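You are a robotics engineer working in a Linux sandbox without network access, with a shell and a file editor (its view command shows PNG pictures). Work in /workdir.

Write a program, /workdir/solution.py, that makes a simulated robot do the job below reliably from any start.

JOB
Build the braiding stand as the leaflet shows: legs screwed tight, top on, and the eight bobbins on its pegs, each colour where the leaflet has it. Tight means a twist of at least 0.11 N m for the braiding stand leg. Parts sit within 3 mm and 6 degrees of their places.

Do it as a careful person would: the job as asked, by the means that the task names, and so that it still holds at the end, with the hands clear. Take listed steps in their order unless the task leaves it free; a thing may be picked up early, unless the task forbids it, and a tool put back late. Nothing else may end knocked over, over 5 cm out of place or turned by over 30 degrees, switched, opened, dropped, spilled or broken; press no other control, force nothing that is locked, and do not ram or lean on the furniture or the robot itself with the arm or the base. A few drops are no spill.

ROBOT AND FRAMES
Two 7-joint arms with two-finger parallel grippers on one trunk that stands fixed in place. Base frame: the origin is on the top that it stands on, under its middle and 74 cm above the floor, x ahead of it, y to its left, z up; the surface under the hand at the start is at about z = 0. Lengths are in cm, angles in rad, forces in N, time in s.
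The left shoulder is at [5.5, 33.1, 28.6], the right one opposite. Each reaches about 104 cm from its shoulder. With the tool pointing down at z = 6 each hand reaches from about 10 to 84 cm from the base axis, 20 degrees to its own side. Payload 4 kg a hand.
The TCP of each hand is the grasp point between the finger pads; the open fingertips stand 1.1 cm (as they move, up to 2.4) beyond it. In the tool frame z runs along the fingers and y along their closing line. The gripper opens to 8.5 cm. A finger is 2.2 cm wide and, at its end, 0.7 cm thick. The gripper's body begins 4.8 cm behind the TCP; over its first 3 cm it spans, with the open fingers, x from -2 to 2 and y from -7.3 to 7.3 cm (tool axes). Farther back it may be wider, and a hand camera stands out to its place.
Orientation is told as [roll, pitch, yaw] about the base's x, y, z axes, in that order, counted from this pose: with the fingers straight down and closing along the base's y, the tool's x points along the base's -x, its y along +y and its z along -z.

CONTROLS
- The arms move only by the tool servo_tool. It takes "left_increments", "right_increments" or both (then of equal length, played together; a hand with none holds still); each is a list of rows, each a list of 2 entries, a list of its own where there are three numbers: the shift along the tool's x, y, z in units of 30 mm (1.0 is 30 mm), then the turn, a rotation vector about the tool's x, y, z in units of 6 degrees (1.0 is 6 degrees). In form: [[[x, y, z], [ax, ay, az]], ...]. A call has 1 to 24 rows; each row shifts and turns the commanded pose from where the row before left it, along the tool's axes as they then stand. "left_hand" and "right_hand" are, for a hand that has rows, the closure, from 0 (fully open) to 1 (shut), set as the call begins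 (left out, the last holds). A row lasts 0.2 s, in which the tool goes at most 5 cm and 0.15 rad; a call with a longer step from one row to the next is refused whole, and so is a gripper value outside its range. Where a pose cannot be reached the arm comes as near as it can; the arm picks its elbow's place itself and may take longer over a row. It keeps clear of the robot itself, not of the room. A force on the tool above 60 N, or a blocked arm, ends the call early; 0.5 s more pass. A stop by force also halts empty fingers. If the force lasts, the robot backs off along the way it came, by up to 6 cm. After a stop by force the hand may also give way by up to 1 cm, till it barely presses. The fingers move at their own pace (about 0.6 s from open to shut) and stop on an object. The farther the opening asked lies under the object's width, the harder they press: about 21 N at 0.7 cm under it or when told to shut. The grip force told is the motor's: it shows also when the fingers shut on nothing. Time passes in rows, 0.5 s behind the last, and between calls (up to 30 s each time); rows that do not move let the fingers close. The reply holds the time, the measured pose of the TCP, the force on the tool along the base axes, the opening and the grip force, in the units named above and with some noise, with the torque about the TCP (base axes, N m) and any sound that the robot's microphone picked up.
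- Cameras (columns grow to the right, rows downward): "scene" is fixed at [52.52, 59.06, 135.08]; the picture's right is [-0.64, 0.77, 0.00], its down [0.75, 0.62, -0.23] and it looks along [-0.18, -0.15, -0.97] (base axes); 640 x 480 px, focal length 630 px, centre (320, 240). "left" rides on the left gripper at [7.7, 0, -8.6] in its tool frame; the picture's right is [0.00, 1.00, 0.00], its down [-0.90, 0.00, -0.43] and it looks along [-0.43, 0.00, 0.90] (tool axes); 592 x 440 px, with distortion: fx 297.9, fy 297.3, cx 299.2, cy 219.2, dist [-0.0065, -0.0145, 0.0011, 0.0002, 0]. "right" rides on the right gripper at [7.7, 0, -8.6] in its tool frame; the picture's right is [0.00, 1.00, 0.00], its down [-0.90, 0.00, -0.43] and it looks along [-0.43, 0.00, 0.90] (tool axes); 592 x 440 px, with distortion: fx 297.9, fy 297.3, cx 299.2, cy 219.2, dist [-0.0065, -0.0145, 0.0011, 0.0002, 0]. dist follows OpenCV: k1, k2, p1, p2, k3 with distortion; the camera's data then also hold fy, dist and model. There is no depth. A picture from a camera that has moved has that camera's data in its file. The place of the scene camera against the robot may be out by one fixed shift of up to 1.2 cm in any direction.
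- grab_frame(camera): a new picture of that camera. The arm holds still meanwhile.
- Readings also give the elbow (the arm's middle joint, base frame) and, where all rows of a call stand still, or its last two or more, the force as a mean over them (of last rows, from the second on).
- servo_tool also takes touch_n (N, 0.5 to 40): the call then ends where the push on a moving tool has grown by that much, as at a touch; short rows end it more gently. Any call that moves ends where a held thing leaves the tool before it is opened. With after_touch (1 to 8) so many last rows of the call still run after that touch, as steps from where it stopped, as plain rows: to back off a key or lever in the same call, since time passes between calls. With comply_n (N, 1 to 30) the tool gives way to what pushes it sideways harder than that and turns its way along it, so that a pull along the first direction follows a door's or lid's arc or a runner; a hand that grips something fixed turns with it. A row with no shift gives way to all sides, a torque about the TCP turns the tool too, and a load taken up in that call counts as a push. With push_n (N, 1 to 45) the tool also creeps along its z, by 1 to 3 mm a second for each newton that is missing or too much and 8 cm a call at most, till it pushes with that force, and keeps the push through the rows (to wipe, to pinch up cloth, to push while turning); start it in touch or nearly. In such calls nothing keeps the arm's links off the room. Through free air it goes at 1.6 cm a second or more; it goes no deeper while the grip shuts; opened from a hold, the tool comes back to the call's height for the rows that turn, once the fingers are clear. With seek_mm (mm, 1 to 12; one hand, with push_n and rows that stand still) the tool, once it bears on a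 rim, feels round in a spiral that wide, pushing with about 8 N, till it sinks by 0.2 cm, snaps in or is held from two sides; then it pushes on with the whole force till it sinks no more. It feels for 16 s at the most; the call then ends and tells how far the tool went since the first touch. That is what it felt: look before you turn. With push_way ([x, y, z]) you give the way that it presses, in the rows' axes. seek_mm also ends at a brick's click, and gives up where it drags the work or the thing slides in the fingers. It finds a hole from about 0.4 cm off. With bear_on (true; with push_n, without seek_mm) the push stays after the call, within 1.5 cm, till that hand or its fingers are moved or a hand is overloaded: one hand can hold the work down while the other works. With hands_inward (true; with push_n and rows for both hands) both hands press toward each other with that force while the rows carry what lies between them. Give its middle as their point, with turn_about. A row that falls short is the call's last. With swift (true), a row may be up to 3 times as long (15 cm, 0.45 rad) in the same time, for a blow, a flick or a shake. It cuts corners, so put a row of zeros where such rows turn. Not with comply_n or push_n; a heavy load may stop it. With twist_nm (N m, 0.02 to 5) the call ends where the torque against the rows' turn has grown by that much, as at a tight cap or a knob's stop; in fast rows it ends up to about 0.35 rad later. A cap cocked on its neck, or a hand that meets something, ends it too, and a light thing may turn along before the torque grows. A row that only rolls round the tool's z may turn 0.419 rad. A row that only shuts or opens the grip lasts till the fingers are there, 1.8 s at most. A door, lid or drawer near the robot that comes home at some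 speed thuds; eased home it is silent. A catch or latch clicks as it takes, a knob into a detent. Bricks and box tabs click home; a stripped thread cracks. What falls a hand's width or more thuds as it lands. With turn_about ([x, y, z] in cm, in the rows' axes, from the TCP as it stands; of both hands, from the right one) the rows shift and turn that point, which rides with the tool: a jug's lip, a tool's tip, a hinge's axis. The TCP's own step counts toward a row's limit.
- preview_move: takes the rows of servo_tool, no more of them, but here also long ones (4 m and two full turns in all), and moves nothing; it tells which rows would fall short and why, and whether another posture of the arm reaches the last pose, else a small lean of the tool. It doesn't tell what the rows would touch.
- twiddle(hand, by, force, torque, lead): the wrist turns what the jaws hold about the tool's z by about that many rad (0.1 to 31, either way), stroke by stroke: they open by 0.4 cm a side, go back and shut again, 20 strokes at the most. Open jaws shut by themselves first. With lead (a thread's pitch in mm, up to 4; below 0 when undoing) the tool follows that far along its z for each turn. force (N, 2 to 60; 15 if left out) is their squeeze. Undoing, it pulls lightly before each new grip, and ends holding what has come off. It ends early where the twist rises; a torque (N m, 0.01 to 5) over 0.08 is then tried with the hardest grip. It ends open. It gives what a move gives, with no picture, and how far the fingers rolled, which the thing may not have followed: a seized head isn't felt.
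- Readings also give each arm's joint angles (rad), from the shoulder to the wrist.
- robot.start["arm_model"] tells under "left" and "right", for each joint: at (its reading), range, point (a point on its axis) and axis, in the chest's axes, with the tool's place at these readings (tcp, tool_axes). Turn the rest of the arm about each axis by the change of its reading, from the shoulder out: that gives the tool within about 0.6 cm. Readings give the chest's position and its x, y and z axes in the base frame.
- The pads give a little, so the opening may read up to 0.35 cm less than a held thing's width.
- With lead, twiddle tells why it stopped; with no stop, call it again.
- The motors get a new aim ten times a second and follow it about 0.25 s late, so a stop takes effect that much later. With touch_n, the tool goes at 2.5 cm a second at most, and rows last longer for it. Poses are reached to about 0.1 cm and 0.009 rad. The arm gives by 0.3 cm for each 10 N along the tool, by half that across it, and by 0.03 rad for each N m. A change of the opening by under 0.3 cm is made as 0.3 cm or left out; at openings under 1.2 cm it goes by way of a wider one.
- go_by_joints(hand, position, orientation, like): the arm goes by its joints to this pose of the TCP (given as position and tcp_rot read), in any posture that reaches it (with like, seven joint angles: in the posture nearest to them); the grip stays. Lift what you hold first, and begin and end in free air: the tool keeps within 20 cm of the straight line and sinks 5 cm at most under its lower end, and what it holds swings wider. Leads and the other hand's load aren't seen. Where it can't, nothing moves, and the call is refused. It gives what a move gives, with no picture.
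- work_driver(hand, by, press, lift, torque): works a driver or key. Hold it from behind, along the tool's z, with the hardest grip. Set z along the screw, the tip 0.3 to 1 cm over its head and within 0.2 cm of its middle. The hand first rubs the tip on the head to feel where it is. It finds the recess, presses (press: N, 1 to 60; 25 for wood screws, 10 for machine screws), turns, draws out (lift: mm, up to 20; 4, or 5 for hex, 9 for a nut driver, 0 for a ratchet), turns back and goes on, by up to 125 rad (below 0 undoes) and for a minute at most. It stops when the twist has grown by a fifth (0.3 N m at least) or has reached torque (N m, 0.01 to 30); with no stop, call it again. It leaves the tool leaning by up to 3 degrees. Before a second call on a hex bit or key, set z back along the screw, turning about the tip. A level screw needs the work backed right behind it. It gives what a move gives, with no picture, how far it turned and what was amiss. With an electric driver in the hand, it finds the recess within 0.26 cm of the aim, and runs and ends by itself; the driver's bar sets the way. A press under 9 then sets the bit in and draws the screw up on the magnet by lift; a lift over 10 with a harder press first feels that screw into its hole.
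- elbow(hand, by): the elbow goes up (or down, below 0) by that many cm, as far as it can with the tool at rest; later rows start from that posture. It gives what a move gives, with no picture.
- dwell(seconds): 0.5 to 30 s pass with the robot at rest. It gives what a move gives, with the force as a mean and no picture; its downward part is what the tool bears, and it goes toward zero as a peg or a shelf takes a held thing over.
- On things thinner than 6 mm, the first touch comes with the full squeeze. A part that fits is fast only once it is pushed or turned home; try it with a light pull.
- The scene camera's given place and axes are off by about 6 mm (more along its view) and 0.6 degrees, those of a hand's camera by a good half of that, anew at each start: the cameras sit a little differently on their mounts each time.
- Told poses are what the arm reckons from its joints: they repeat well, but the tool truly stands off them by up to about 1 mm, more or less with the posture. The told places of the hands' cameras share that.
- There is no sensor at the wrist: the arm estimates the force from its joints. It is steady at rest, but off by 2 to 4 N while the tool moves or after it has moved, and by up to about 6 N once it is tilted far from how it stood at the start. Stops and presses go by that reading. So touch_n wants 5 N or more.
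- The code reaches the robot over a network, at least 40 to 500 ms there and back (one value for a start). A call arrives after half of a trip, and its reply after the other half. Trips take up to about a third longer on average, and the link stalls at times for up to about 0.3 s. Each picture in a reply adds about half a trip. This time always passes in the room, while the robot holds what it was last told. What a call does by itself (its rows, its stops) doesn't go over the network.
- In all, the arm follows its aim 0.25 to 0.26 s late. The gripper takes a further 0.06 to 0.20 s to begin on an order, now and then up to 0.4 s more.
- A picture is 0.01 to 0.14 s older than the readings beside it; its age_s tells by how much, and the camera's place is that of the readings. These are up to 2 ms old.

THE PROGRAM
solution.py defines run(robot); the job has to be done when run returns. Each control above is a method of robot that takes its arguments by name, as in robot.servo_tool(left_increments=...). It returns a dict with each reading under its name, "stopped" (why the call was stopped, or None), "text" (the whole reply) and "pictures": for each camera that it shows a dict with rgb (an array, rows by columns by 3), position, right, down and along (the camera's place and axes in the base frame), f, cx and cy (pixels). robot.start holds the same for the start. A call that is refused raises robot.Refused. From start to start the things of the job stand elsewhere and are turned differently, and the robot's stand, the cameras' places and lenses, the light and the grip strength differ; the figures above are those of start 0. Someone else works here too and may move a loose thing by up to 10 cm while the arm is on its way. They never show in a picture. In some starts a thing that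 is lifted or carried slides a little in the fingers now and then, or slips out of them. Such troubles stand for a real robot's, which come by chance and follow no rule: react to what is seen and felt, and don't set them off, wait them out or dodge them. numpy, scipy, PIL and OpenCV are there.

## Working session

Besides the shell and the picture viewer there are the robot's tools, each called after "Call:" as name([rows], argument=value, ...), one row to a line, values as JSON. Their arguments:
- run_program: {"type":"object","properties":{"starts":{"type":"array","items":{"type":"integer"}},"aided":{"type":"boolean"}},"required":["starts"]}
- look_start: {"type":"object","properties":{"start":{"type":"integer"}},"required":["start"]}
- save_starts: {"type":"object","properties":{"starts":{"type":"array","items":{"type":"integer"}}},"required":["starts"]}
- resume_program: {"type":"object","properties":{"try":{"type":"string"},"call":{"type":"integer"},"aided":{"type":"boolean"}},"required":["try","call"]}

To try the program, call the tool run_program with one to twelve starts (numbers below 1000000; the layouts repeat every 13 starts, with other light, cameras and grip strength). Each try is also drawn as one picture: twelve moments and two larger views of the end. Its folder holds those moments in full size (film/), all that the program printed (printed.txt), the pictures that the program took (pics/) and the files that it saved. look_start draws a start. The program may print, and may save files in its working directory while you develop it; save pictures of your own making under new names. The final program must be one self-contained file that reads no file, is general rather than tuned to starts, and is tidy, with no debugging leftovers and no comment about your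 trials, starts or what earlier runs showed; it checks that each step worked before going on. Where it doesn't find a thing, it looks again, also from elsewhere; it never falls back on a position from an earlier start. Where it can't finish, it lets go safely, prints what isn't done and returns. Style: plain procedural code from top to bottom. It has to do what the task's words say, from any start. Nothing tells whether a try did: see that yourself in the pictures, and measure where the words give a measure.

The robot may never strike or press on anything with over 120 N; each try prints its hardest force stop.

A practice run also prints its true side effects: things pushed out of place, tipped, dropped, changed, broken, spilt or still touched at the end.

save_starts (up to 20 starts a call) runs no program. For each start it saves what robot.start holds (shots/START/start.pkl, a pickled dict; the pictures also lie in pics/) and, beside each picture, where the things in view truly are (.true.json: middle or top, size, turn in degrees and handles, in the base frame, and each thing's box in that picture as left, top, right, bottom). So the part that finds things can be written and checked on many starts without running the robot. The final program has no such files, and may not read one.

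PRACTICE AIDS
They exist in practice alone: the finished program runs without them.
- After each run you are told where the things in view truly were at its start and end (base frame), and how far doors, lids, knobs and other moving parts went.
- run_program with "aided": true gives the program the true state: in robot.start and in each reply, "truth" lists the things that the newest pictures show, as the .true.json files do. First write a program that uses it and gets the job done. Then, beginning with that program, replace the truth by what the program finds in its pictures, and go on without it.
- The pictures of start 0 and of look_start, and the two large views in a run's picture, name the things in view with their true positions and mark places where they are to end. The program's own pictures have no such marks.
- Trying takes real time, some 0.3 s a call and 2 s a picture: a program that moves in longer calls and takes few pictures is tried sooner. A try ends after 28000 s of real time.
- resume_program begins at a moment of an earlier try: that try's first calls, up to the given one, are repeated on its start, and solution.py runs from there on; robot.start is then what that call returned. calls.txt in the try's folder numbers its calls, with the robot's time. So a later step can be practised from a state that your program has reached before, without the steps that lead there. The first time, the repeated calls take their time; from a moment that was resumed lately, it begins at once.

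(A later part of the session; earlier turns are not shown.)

```bash
cd /workdir && sed -n 1200,1500p solution.py
```

```text
        return choose(without(job, leg), stances, LEG, 0.03 * neck[0] - 0.2 * abs(roll) - 1.5 * stances[:, 4], 9)
    tilts = np.radians([10, 0, -10, -20, -30, -36, -42, -46])
    aslant = grips_across(leg, neck + 0.35 * UP, tilts, LEG_PINCH)
    points = middle(leg) + np.arange(-7.5, 7.6, 1.5)[:, None] * axis + 0.35 * UP
    anywhere = stances_at(points, bearing_of(axis) + np.array([0, np.pi]), np.arange(-1.2, 0.9, 0.15), LEG_PINCH)
    lever = np.linalg.norm(anywhere[:, :3] - middle(leg), axis=1)
    bonus = np.concatenate([9 - np.repeat(abs(tilts), 2), 5 - 0.06 * lever - 0.3 * abs(anywhere[:, 4])])
    return choose(job, np.vstack([aslant, anywhere]), LEG, bonus, 0.3)


def lay_stance(job):
    """The best stance to lay the held leg across the top, such that it can then be taken by its end."""
    leg, top = job.held, loose(job, TOP)[0]
    places = patch(top.place + (TOP.high + LEG.radius) * UP, 3, 1.5)
    stances = stances_at(places, ALL_ROUND[::3], wrap(upright_tilt(job) + np.pi / 2, np.pi), middle(leg))
    ways, ends = axes_of(stances) @ leg.axes[:, 2], stances[:, :3] + axes_of(stances) @ leg.place
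    grips = np.vstack([stances_at(end, bearing_of(way), 0.75, LEG_PINCH) for end, way in zip(ends, ways)])
    room = np.minimum(room_at(job, grips, LEG.opening, LEG.lift, False) + 0.5,
                      clearance(stances, balls_of(leg), obstacles(without(job, top))))
    off = np.linalg.norm((stances[:, :3] + axes_of(stances) @ middle(leg) - top.place)[:, :2], axis=1)
    return choose(job, stances, LEG, room + 0.3 * ways[:, 0] - 0.15 * off - 50 * (room < 0.5), 1)


def pick_leg(job):
    options = [(*leg_grip(job, leg), leg) for leg in loose(job, LEG)]
    score, stance, flipped, leg = max(options, key=lambda option: option[0], default=(*NO_CHOICE, None))
    if score < HOPELESS:
        raise Trouble("the hand cannot get at a leg")
    if stands(leg) and shift(job, max(30 - tool_pose(job)[0][2], 0) * UP, step=4):
        go_by_joints(job, raised(stance, 11.5), flipped)
    take(job, leg, stance, flipped)


def start_leg(job, hole):
    """Set the held leg into its insert and turn it in far enough to stand."""
    seat = seats(job, LEG)[hole]
    azimuths = outward(job, seat) + 0.5 + wrap(ALL_ROUND)
    sweep = [stances_at(seat, azimuths - by, upright_tilt(job), job.held.place) for by in (0, 0.5, 1)]
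    score, stance, flipped = choose(job, np.array(sweep), LEG, -0.3 * abs(wrap(ALL_ROUND)), 2)
    if score < HOPELESS or np.linalg.norm(job.held.place) > 4 or not -0.86 < upright_tilt(job) < 0.6:
        put_back(job)
        raise Trouble("the leg needs another grip")
    travel(job, raised(stance, 5), flipped)
    insert(job, hole, FOOT_H, STUD - THREAD, 0.4, 6)
    (tool, axes), place = tool_pose(job), load(job).place
    poses = [(place + turn(-by * UP) @ (tool - place) - 0.03 * by * UP, turn(-by * UP) @ axes)
             for by in np.linspace(0, 1, 9)]
    send(job, rows_through(poses))
    job.held = None
    job.built.add(("leg", hole))
    set_opening(job, LEG_FREE)


def nip_leg(job):
    """Give a seated leg a last, slow turn with the hardest grip, for a margin over the twist that was felt."""
    set_opening(job, 0)
    send(job, [[[0, 0, 0], [0, 0, 0.4]]] * 4 + [STILL], twist_nm=MOST_TWIST)
    set_opening(job, LEG_FREE)


def tighten_leg(job, hole):
    """Turn a standing leg in from above till it takes the twist, rolling the wrist back after each go."""
    seat = seats(job, LEG)[hole]
    stance = np.array([*seat[:2], SEAT - 1.1, outward(job, seat), 0])
    if job.flipped or distance(stance_now(job), way_to(job, stance)) > 16:
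        set_opening(job, LEG.opening)
        shift(job, 5 * UP)
        travel(job, raised(stance, 7))
    reach(job, stance)
    for _ in range(5):
        job.reading = job.robot.twiddle(hand="left", by=22, torque=TWIST, force=15, lead=10 * PITCH)
        tight = "torque asked for" in str(job.reading["stopped"])
        set_opening(job, LEG_FREE)
        follow(job, [stance_now(job), way_to(job, stance)])
        if tight:
            nip_leg(job)
            break
    shift(job, 7 * UP, step=2.5)
    check_seat(job, LEG, hole, "wood", 0.35)
    if not tight:
        raise Trouble("the leg is not tight yet")


def mount_leg(job, hole):
    if ("leg", hole) not in job.built:
        if job.held is None:
            pick_leg(job)
        start_leg(job, hole)
    tighten_leg(job, hole)


# ---------------------------------------------------------------- the bobbins

def peg_stances(job, peg, tilts):
    return stances_at(seats(job, BOBBIN)[peg] + BOBBIN_GRIP * UP, ALL_ROUND, tilts, PINCH)


def peg_room(job, stances):
    return room_at(job, stances, 4.2, 4, True)


def merits(job, stances, room):
    """How good these stances for a bobbin are, and their joint angles."""
    joints, slack = joints_for(job, stances, True)
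    return np.interp(room, [-0.5, 0, 0.2, 0.5, 0.9], [-50, -3, -1, 0, 0.5]) + slack.clip(max=0.3), joints


def plan_bobbin(job, bobbin, peg, flip_cost=0.0):
    """The best stance to take a standing bobbin such that the same tilt gets it onto this peg, and its score."""
    ends = peg_stances(job, peg, BOBBIN_TILTS)
    starts = grips_across(bobbin, bobbin.place + BOBBIN_GRIP * UP, BOBBIN_TILTS, PINCH)
    if not stands(bobbin):
        return -99, None
    end_merit, end_joints = merits(job, ends, peg_room(without(job, bobbin), ends))
    start_merit, start_joints = merits(job, starts, room_at(without(job, bobbin), starts, BOBBIN.opening, 4, True))
    end_merit = 1.5 * end_merit - 0.3 * abs(ends[:, 4] + 0.75) - flip_cost * needs_flip(job, ends, True)
    scores = end_merit[:, None] + start_merit - 0.05 * abs(end_joints[:, None] - start_joints).sum(2)
    scores -= 100 * (ends[:, 4, None] != starts[:, 4]) + 3 * (end_joints[:, 4, None] * start_joints[:, 4] < 0)
    return scores.max(), starts[scores.max(0).argmax()]


def stray_grip(job, bobbin):
    """Any grip on a bobbin that lies or stands awkwardly: across it if possible, else by its ends."""
    point, tilts = middle(bobbin) + 0.4 * UP, np.radians(np.arange(-94, 21, 6))
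    crosswise = bearing_of(bobbin.axes[:, 2]) + np.array([-1, 1]) * np.pi / 2
    by_ends = stances_at(point, crosswise, np.arange(-1.1, 0.8, 0.1), PINCH)
    options = [(*choose(without(job, bobbin), by_ends, BOBBIN, -3 - 0.3 * abs(by_ends[:, 4])), bobbin)]
    for thing in (bobbin, turned_over(bobbin)):
        stances = grips_across(thing, point, tilts, PINCH)
        bonus = -abs(np.repeat(tilts, len(stances) // len(tilts)) + 0.8)
        options.append((*choose(without(job, bobbin), stances, BOBBIN, bonus), thing))
    return max(options, key=lambda option: option[0])


def open_pegs(job, colours=INKS):
    return [peg for peg in PEG_ORDER if ("bobbin", peg) not in job.built and job.plan[peg] in colours]


def bobbin_grips(job, colour):
    """The grips on the bobbins of a colour, scored so that a stray one comes first, else the one that leaves
    the easier task for later."""
    peg, *later = open_pegs(job, [colour])
    pair, options = [bobbin for bobbin in loose(job, BOBBIN) if bobbin.colour == colour], []
    for bobbin in pair:
        score, stance = plan_bobbin(job, bobbin, peg, 0.3)
        flipped, thing = True, bobbin
        if score < -10:
            score, stance, flipped, thing = stray_grip(job, bobbin)
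            score -= 4
        outlook = sum(max(plan_bobbin(job, other, k)[0], -8) for other in pair if other is not bobbin for k in later)
        stray = not stands(bobbin) or bobbin.place[2] > 1.2
        if score > HOPELESS:
            options.append((score + outlook + 20 * stray, stance, flipped, bobbin, thing))
    return options


def pick_bobbin(job):
    """Take a bobbin for the next peg; one that is hemmed in by others has to wait till they are gone."""
    options = next(filter(None, (bobbin_grips(job, job.plan[peg]) for peg in open_pegs(job))), None)
    if options is None:
        raise Trouble("the hand cannot get at a bobbin")
    score, stance, flipped, bobbin, thing = max(options, key=lambda option: option[0])
    job.loose = [*without(job, bobbin).loose, thing]
    take(job, thing, stance, flipped)


def held_across(job):
    return abs(job.held.axes[1, 2]) < 0.3


def tray_stance(job):
    """The best stance to set the held bobbin down on a free place of the tray, as nearly upright as can be."""
    free = [place + 1.9 * UP for place in job.tray
            if all(np.linalg.norm((place - middle(thing))[:2]) > 4.5 for thing in job.loose)]
    upright = upright_tilt(job) if held_across(job) else -0.3
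    tilts = upright + np.arange(0, 0.6, 0.14)
    stances = stances_at(free or middle(job.held.home), ALL_ROUND[::2], tilts, middle(job.held))
    lean = joints_for(job, stances, False)[0][:, 1]
    return choose(job, stances, BOBBIN, -3 * held_across(job) * (stances[:, 4] - upright) - 0.3 * lean, 1)


def mount_bobbin(job, number):
    if len(PEG_ORDER) - len(open_pegs(job)) >= number:
        return
    if job.held is None:
        pick_bobbin(job)
    peg = open_pegs(job, [job.held.colour])[0]
    stances = stances_at(seats(job, BOBBIN)[peg], ALL_ROUND, upright_tilt(job), job.held.place)
    merit, joints = merits(job, stances, peg_room(job, stances))
    if merit.max() < -10 or not held_across(job) or not -1.2 < upright_tilt(job) < 0.3:
        put_back(job)
        raise Trouble("the bobbin needs another grip")
    way = abs(joints - job.reading["left_joint angles"]).sum(1)
    merit = 1.5 * merit - 0.3 * needs_flip(job, stances, True) - 0.05 * way
    travel(job, raised(stances[merit.argmax()], 4), True)
    insert(job, peg, PEG_TOP, PEG_TOP - FOOT_H, 1.2, 9)
    release(job, 4.2, 4.5)
    check_seat(job, BOBBIN, peg, job.plan[peg])


# ---------------------------------------------------------------- the top

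def pick_top(job):
    """Take the top by its wall, with one finger in the middle hole and the closing line level."""
    top = loose(job, TOP)[0]
    normal, stances, bonus = top.axes[:, 2], [], []
    for angle in np.radians(np.arange(0, 360, 5)):
        spoke = top.axes @ heading(angle)
        point = top.place + TOP_GRIP * spoke + TOP_GRIP_Z * normal
        for azimuth in bearing_of(spoke) + np.array([-1, 1]) * np.pi / 2:
            if abs(spoke[2]) < 0.04:
                stances.append([*point, azimuth, np.arcsin(normal @ heading(azimuth))])
                bonus.append(-abs(wrap(angle, np.pi / 2)) - 5 * abs(spoke[2]))
    bonus = bonus - 0.15 * abs(joints_for(job, np.array(stances), False)[0][:, 6])
    score, stance, flipped = choose(without(job, top), np.array(stances), TOP, bonus, postures=[False])
    if score < HOPELESS:
        raise Trouble("the hand cannot get at the top")
    take(job, top, stance, flipped)


def mount_top(job, seat):
    if ("top", seat) in job.built:
        return
    if job.held is None:
        pick_top(job)
    azimuths = bearing_of(job.foot.axes[:, 0]) + bearing_of(job.held.axes[:, 0]) + np.arange(4) * np.pi / 2
    stances = stances_at(seats(job, TOP)[seat] + 3.8 * UP, azimuths, upright_tilt(job), job.held.place)
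    joints, slack = joints_for(job, stances, False)
    stance = stances[(5 * slack.clip(max=0.3) - 0.15 * abs(joints[:, 6])).argmax()]
    rise = np.array([stance_now(job)] * 2)
    rise[1, 2] = max(rise[1, 2], stance[2])
    if room_at(job, np.linspace(*rise, 9), TOP.width, 0, job.flipped).min() > 0:
        go_round(job, rise[1])
    travel(job, stance)
    insert(job, seat, SEAT + TENON, TENON, 1.2, 12)
    release(job, TOP.opening, 8)
    check_seat(job, TOP, seat, "wood")


# ---------------------------------------------------------------- the job

def regroup(job, troubles):
    """After a step went wrong: get clear, put a troublesome load down, and see how things stand now."""
    if not holding(job):
        job.held = None
        set_opening(job, job.reading["left_opening"] + 0.8)
    shift(job, 3 * UP)
    if troubles % 4 == 0:
        shift(job, max(32 - tool_pose(job)[0][2], 0) * UP, step=3)
        pass_gate(job, job.flipped)
    if job.held and troubles > 1 and troubles % 2:
        put_back(job)
    if not job.held:
        survey(job, 0.13 * np.sin(2.4 * (troubles - 1)))


def attempt(job, step, *details):
    """Do a step, and try again if it goes wrong."""
    for troubles in range(TRIES):
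        try:
            if troubles:
                regroup(job, troubles)
            return step(job, *details)
        except (Trouble, job.robot.Refused) as trouble:
            print(f"Trouble in {step.__name__}: {trouble}")
    raise Trouble(step.__name__ + " keeps failing")


def withdraw(job):
    """Put back what is still held and take the hand away from the work."""
    if holding(job):
        put_back(job)
    travel(job, np.array([*(job.shoulder[:2] + [22, 20]), 38, 0.7, 0]))


def run(robot):
    first_joint, second_joint = robot.start["arm_model"]["left"]["point"][:2]
    job = SimpleNamespace(
        robot=robot, reading=robot.start, flipped=False, held=None, grey=None, mount=np.zeros(6),
        shoulder=np.add(robot.start["chest position"], [*first_joint[:2], second_joint[2]]),
        plan=[None] * 8, foot=None, loose=[], built=set(), rack=[], tray=[])
    to_do = [(mount_leg, hole) for hole in HOLE_ORDER] + [(mount_bobbin, k) for k in range(1, 9)] + [(mount_top, 0)]
    try:
        park_right_hand(job)
        attempt(job, get_bearings)
        attempt(job, read_leaflet)
        attempt(job, draw_foot, roomy_place(job))
        while to_do:
            attempt(job, *to_do[0])
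            to_do.pop(0)
        print("The braiding stand is built.")
    except (Trouble, robot.Refused) as trouble:
        legs, bobbins = ([step for step, _ in to_do].count(kind) for kind in (mount_leg, mount_bobbin))
        print(f"Gave up, since {trouble}. Not done: {legs} of the legs, {bobbins} of the bobbins and the top.")
    try:
        withdraw(job)
    except (Trouble, robot.Refused) as trouble:
        print("The hand could not be withdrawn:", trouble)
```

View /workdir/v/ends_a.png

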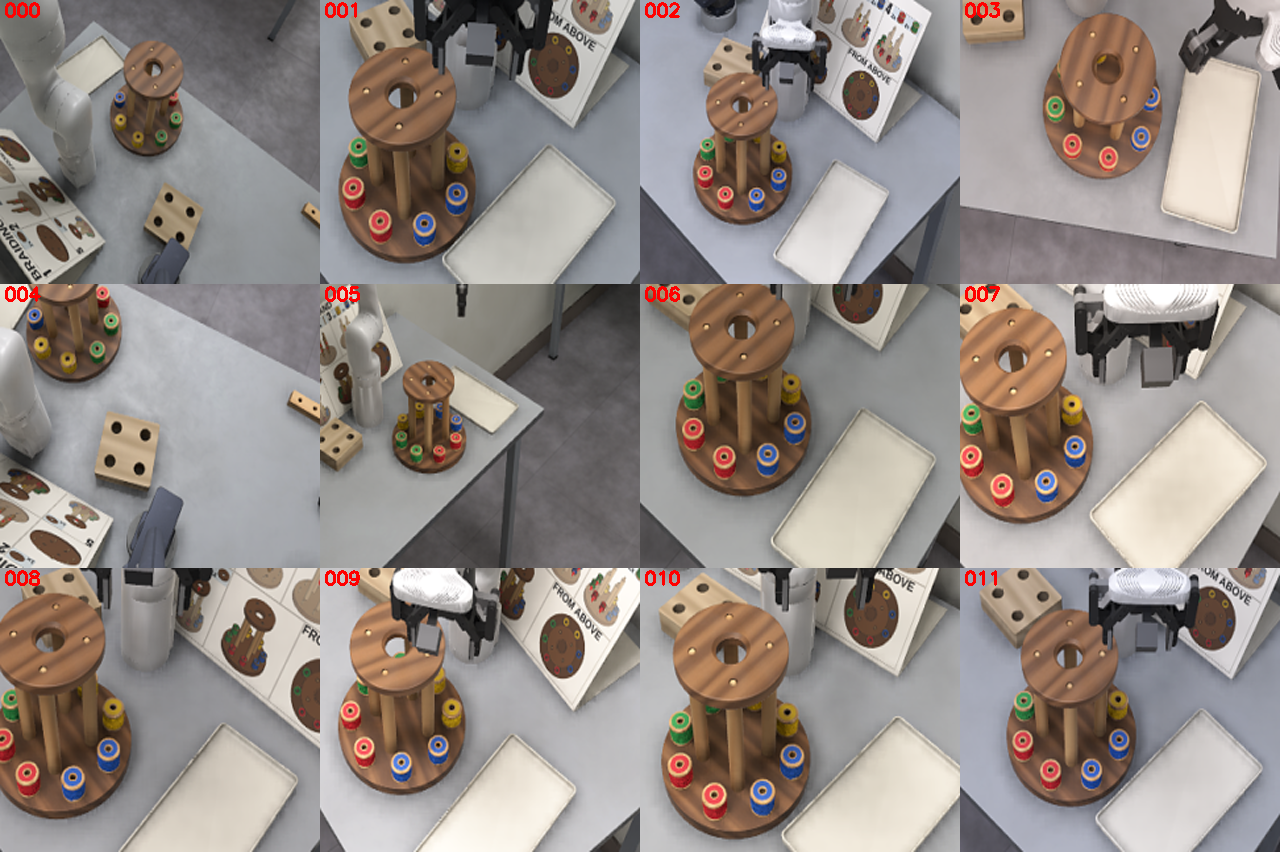

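View /workdir/v/ends_b.png

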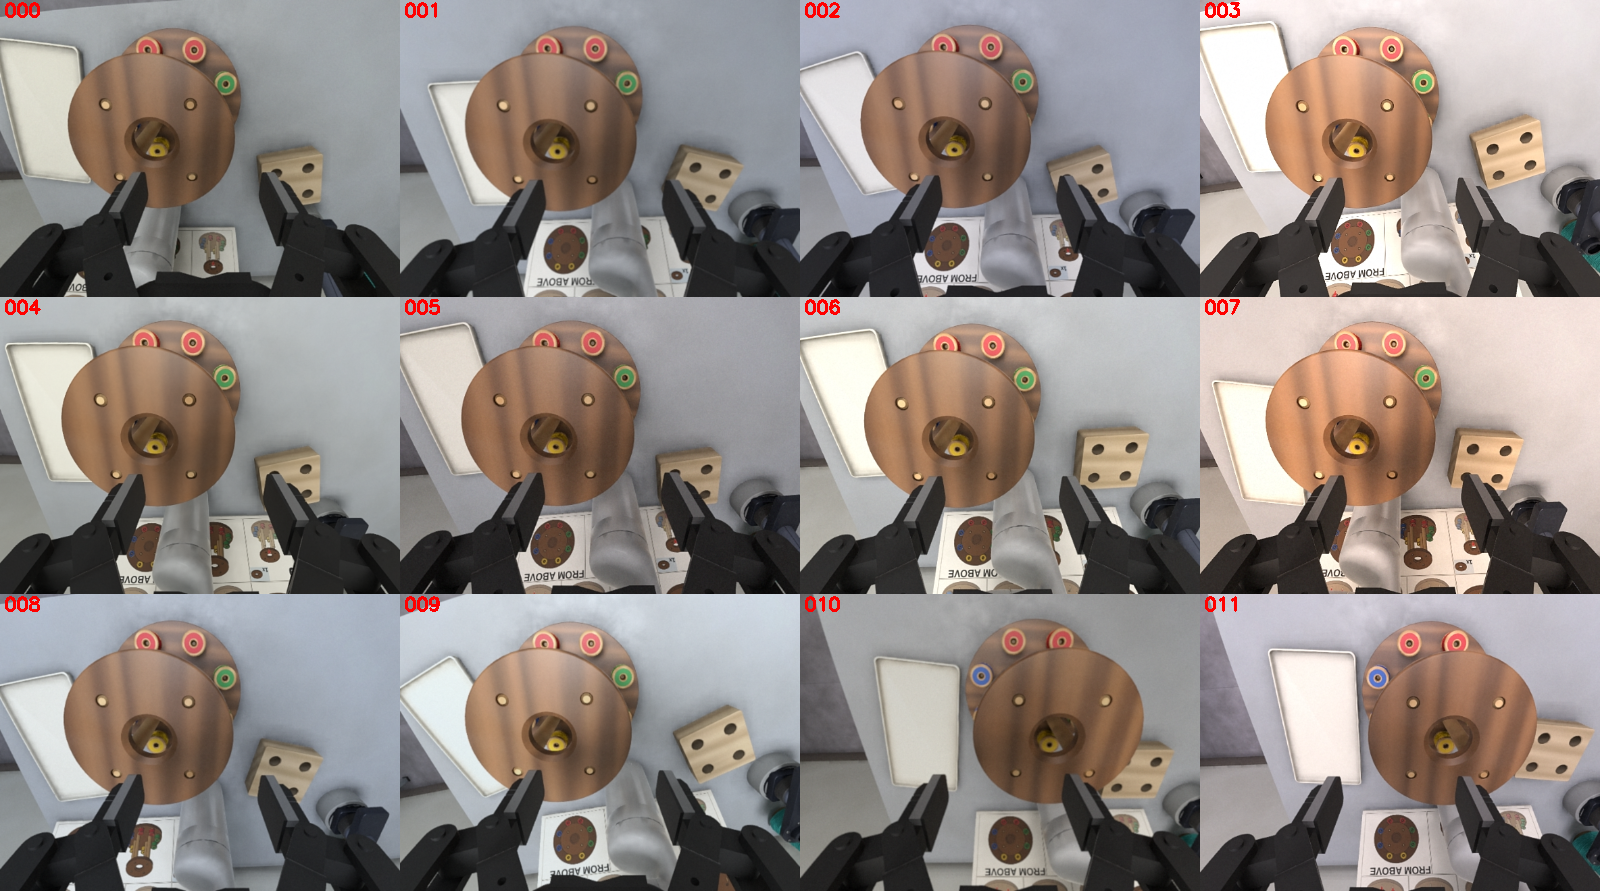

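```bash
cd /workdir && ls runs/029_start2004 && head -5 runs/029_start2004/calls.txt | cut -c1-300; for s in 2004 2007 2011; do echo == $s; grep -n -i -E "left the tool|thud|crack|sound" runs/029_start$s/calls.txt | cut -c1-260; done; echo; for d in runs/029_start*; do echo $d $(grep -c "torque asked for" $d/calls.txt) $(grep -c twiddle $d/calls.txt) $(grep -c -i crack $d/calls.txt); done
```

```text
calls.txt
film
film.png
pics
printed.txt
solution.py
1 0.8 s servo_tool
2 3.7 s servo_tool
3 7.1 s servo_tool
4 9.4 s servo_tool
5 10.2 s servo_tool
== 2004
== 2007
== 2011

runs/029_start2000 0 8 0
runs/029_start2001 0 8 0
runs/029_start2002 0 8 0
runs/029_start2003 0 8 0
runs/029_start2004 0 8 0
runs/029_start2005 0 8 0
runs/029_start2006 0 8 0
runs/029_start2007 0 8 0
runs/029_start2008 0 8 0
runs/029_start2009 0 8 0
runs/029_start2010 0 8 0
runs/029_start2011 0 8 0
```

```bash
cd /workdir && grep -n -A8 twiddle runs/029_start2000/calls.txt | cut -c1-260 | head -60; tail -42 runs/029_start2011/calls.txt | cut -c1-160
```

```text
54:54 152.9 s twiddle
55-55 153.8 s servo_tool
56-56 157.2 s servo_tool
57-57 159.3 s elbow
58-58 162.7 s servo_tool
59-59 164.5 s servo_tool
60:60 177.9 s twiddle
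61-61 178.8 s servo_tool
62-62 180.2 s servo_tool
63-63 181.4 s servo_tool
64-64 183.5 s servo_tool
65-65 184.5 s servo_tool
66-66 185.7 s servo_tool
67-67 185.9 s grab_frame
68-68 187.1 s servo_tool
--
92:92 280.2 s twiddle
93-93 281.0 s servo_tool
94-94 284.4 s servo_tool
95-95 286.5 s servo_tool
96:96 302.6 s twiddle
97-97 303.4 s servo_tool
98-98 306.7 s servo_tool
99-99 307.7 s servo_tool
100-100 309.8 s servo_tool
101-101 310.8 s servo_tool
102-102 312.1 s servo_tool
103-103 312.2 s grab_frame
104-104 313.3 s servo_tool
--
129:129 408.8 s twiddle
130-130 409.6 s servo_tool
131-131 413.0 s servo_tool
132-132 415.1 s servo_tool
133:133 431.3 s twiddle
134-134 432.1 s servo_tool
135-135 435.4 s servo_tool
136-136 436.4 s servo_tool
137-137 438.0 s servo_tool
138-138 439.1 s servo_tool
139-139 440.3 s servo_tool
140-140 440.4 s grab_frame
141-141 441.5 s servo_tool
--
161:161 532.4 s twiddle
162-162 533.2 s servo_tool
163-163 536.8 s servo_tool
164-164 538.8 s servo_tool
165:165 554.5 s twiddle
166-166 555.4 s servo_tool
167-167 558.6 s servo_tool
168-168 559.6 s servo_tool
169-169 561.7 s servo_tool
170-170 562.7 s servo_tool
171-171 564.0 s servo_tool
172-172 564.1 s grab_frame
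173-173 565.9 s servo_tool
343 791.7 s servo_tool
344 795.3 s servo_tool
345 797.7 s servo_tool
346 800.9 s go_by_joints
347 803.9 s servo_tool
348 804.0 s grab_frame
349 805.1 s servo_tool
350 806.2 s servo_tool
351 809.2 s servo_tool
352 810.2 s servo_tool
353 810.2 s grab_frame
354 812.8 s servo_tool
355 812.8 s grab_frame
356 814.7 s servo_tool
357 814.8 s grab_frame
358 818.3 s servo_tool
359 820.8 s servo_tool
360 820.9 s grab_frame
361 823.2 s servo_tool
362 826.7 s servo_tool
363 828.4 s servo_tool
364 828.5 s grab_frame
365 829.6 s servo_tool
366 832.2 s servo_tool
367 833.8 s servo_tool
368 835.2 s servo_tool
369 837.4 s servo_tool
370 840.7 s servo_tool
371 841.5 s servo_tool
372 841.6 s grab_frame
373 842.9 s servo_tool
374 843.9 s servo_tool
375 844.9 s servo_tool
376 844.9 s grab_frame
377 846.1 s servo_tool
378 847.2 s servo_tool
379 848.2 s servo_tool
380 850.0 s servo_tool
381 851.4 s servo_tool
382 853.4 s servo_tool
383 853.5 s grab_frame
384 855.5 s servo_tool
```

```bash
cd /workdir && ls runs/029_start2011/pics | grep left.png | tail -12; ls runs/029_start2011/pics | grep left.png | head -5; ls runs/029_start2004/pics | grep left.png | tr '\n' ' '; echo; grep -n grab runs/029_start2004/calls.txt | awk '{print $2}' | tr '\n' ' '; echo; grep -n grab runs/029_start2007/calls.txt | awk '{print $2}' | tr '\n' ' '
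```

```text
367_left.png
371_left.png
377_left.png
383_left.png
389_left.png
391_left.png
393_left.png
396_left.png
400_left.png
408_left.png
412_left.png
420_left.png
000_left.png
007_left.png
010_left.png
012_left.png
016_left.png
000_left.png 007_left.png 010_left.png 012_left.png 016_left.png 020_left.png 022_left.png 025_left.png 027_left.png 031_left.png 038_left.png 045_left.png 055_left.png 060_left.png 089_left.png 095_left.png 105_left.png 109_left.png 131_left.png 137_left.png 144_left.png 146_left.png 168_left.png 173_left.png 182_left.png 185_left.png 206_left.png 212_left.png 221_left.png 225_left.png 231_left.png 238_left.png 247_left.png 251_left.png 258_left.png 261_left.png 275_left.png 277_left.png 279_left.png 282_left.png 288_left.png 296_left.png 300_left.png 306_left.png 313_left.png 316_left.png 323_left.png 327_left.png 332_left.png 339_left.png 347_left.png 352_left.png 359_left.png 363_left.png 370_left.png 373_left.png 380_left.png 385_left.png 391_left.png 395_left.png 402_left.png 406_left.png 414_left.png 418_left.png 425_left.png 431_left.png 437_left.png 441_left.png 449_left.png 
10.3 12.8 14.8 20.5 29.7 32.6 35.6 39.0 43.2 50.6 57.9 71.8 75.5 184.8 190.7 205.5 209.2 310.8 318.8 331.4 333.0 440.8 448.1 460.9 463.7 564.7 578.6 592.7 595.9 603.4 619.7 631.4 634.5 642.4 646.7 668.6 671.1 673.2 679.3 694.0 703.7 706.8 712.2 720.8 724.0 733.5 736.6 743.2 757.8 769.1 772.2 780.8 787.6 799.5 801.8 810.2 816.1 827.6 830.9 838.9 846.9 860.5 863.8 871.8 885.4 896.2 899.5 907.8 
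9.8 12.4 16.2 22.0 32.5 35.4 38.4 42.0 46.1 53.7 59.9 73.7 77.7 179.3 186.2 198.2 199.9 302.2 309.9 322.9 326.6 434.8 440.0 452.2 455.9 558.3 567.2 594.4 596.5 601.6 606.5 610.0 615.5 624.0 634.6 660.2 663.3 670.3 674.0 684.0 687.1 695.0 700.1 720.8 723.4 725.3 731.0 745.0 756.1 758.3 766.7 781.0 791.5 794.6 803.1 809.6 825.5 828.6 834.3 841.3 848.9 865.7 868.8 875.9 882.9 898.0 901.1 907.6 922.3 935.0 936.3 944.1 
```

```bash
cd /workdir && python - <<'E'
import cv2,glob,numpy as np,re
def pics(s): return sorted(glob.glob(f'runs/029_start{s}/pics/*_left.png'))
rows=[]
for s,idx in ((2004,range(34,41)),(2007,range(42,49)),(2011,range(-9,-2))):
    P=pics(s); L=[]
    for i in idx:
        im=cv2.resize(cv2.imread(P[i]),(296,220)); cv2.putText(im,f'{s} {P[i][-12:-9]}',(4,16),0,0.55,(0,0,255),2); L.append(im)
    rows.append(np.hstack(L))
cv2.imwrite('v/troubles029.png',np.vstack(rows))
E
```

```text
(no output)
```

View /workdir/v/troubles029.png

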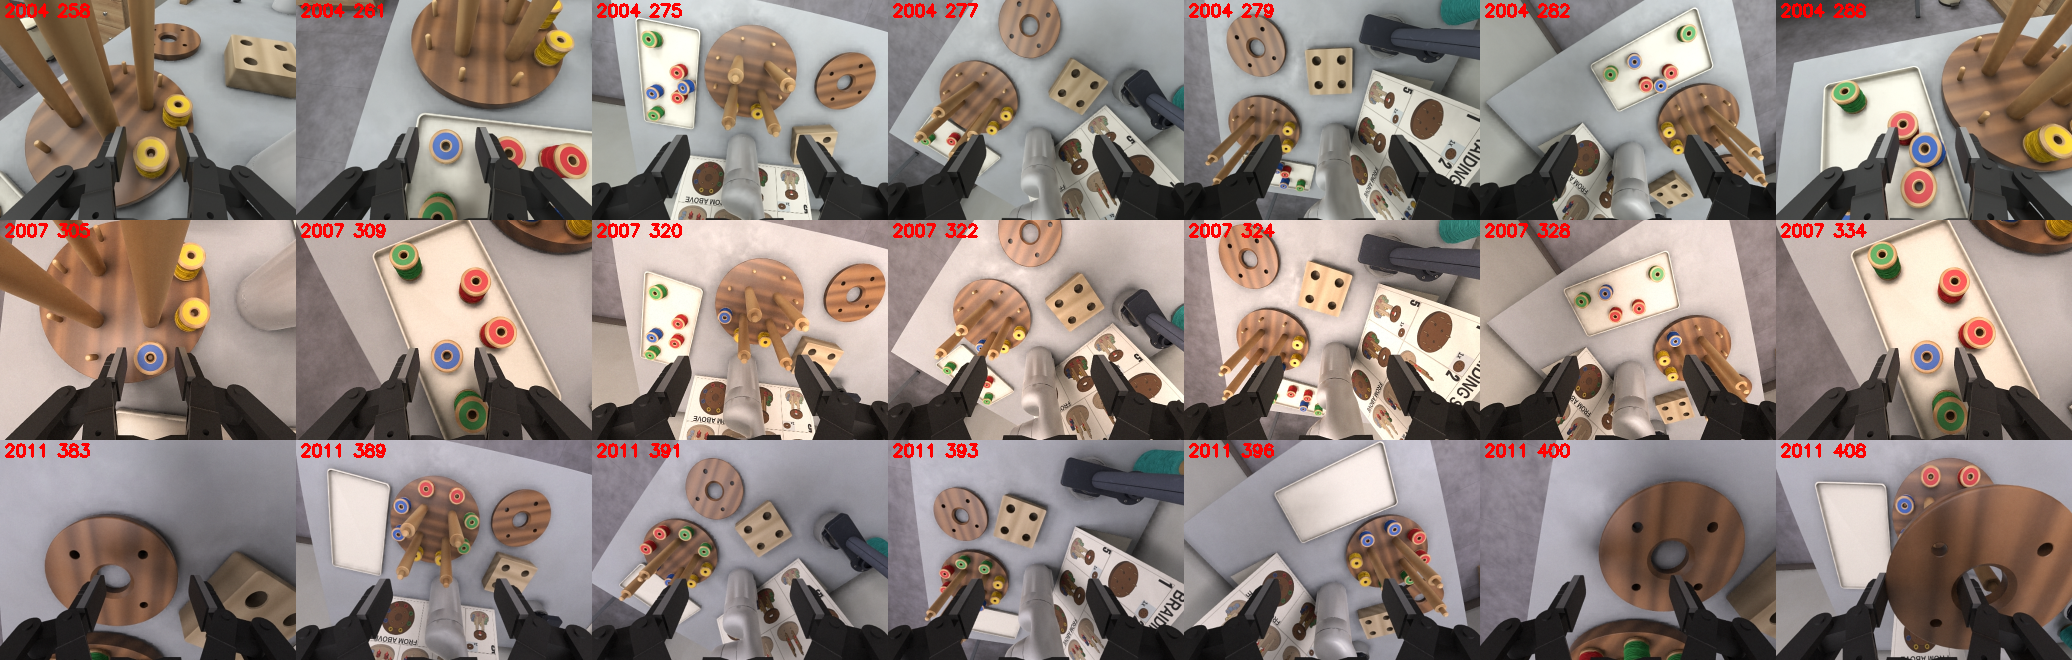

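```bash
cd /workdir && python - <<'E'
import cv2,glob,numpy as np
a=cv2.imread('runs/029_start2004/pics/031_left.png'); b=cv2.imread('runs/029_start2004/pics/279_left.png'); c=cv2.imread('runs/029_start2004/pics/027_left.png')
d=cv2.imread('runs/029_start2008/pics/000_scene.png')
f=lambda im: cv2.resize(im,(888,660),interpolation=cv2.INTER_CUBIC)
cv2.imwrite('v/leaf029.png',np.vstack([np.hstack([f(cv2.rotate(a,cv2.ROTATE_180)),f(cv2.rotate(b,cv2.ROTATE_180))]),np.hstack([f(c),f(d)])]))
E
cmp solution.py runs/029_start2000/solution.py && echo same
```

```text
same
```

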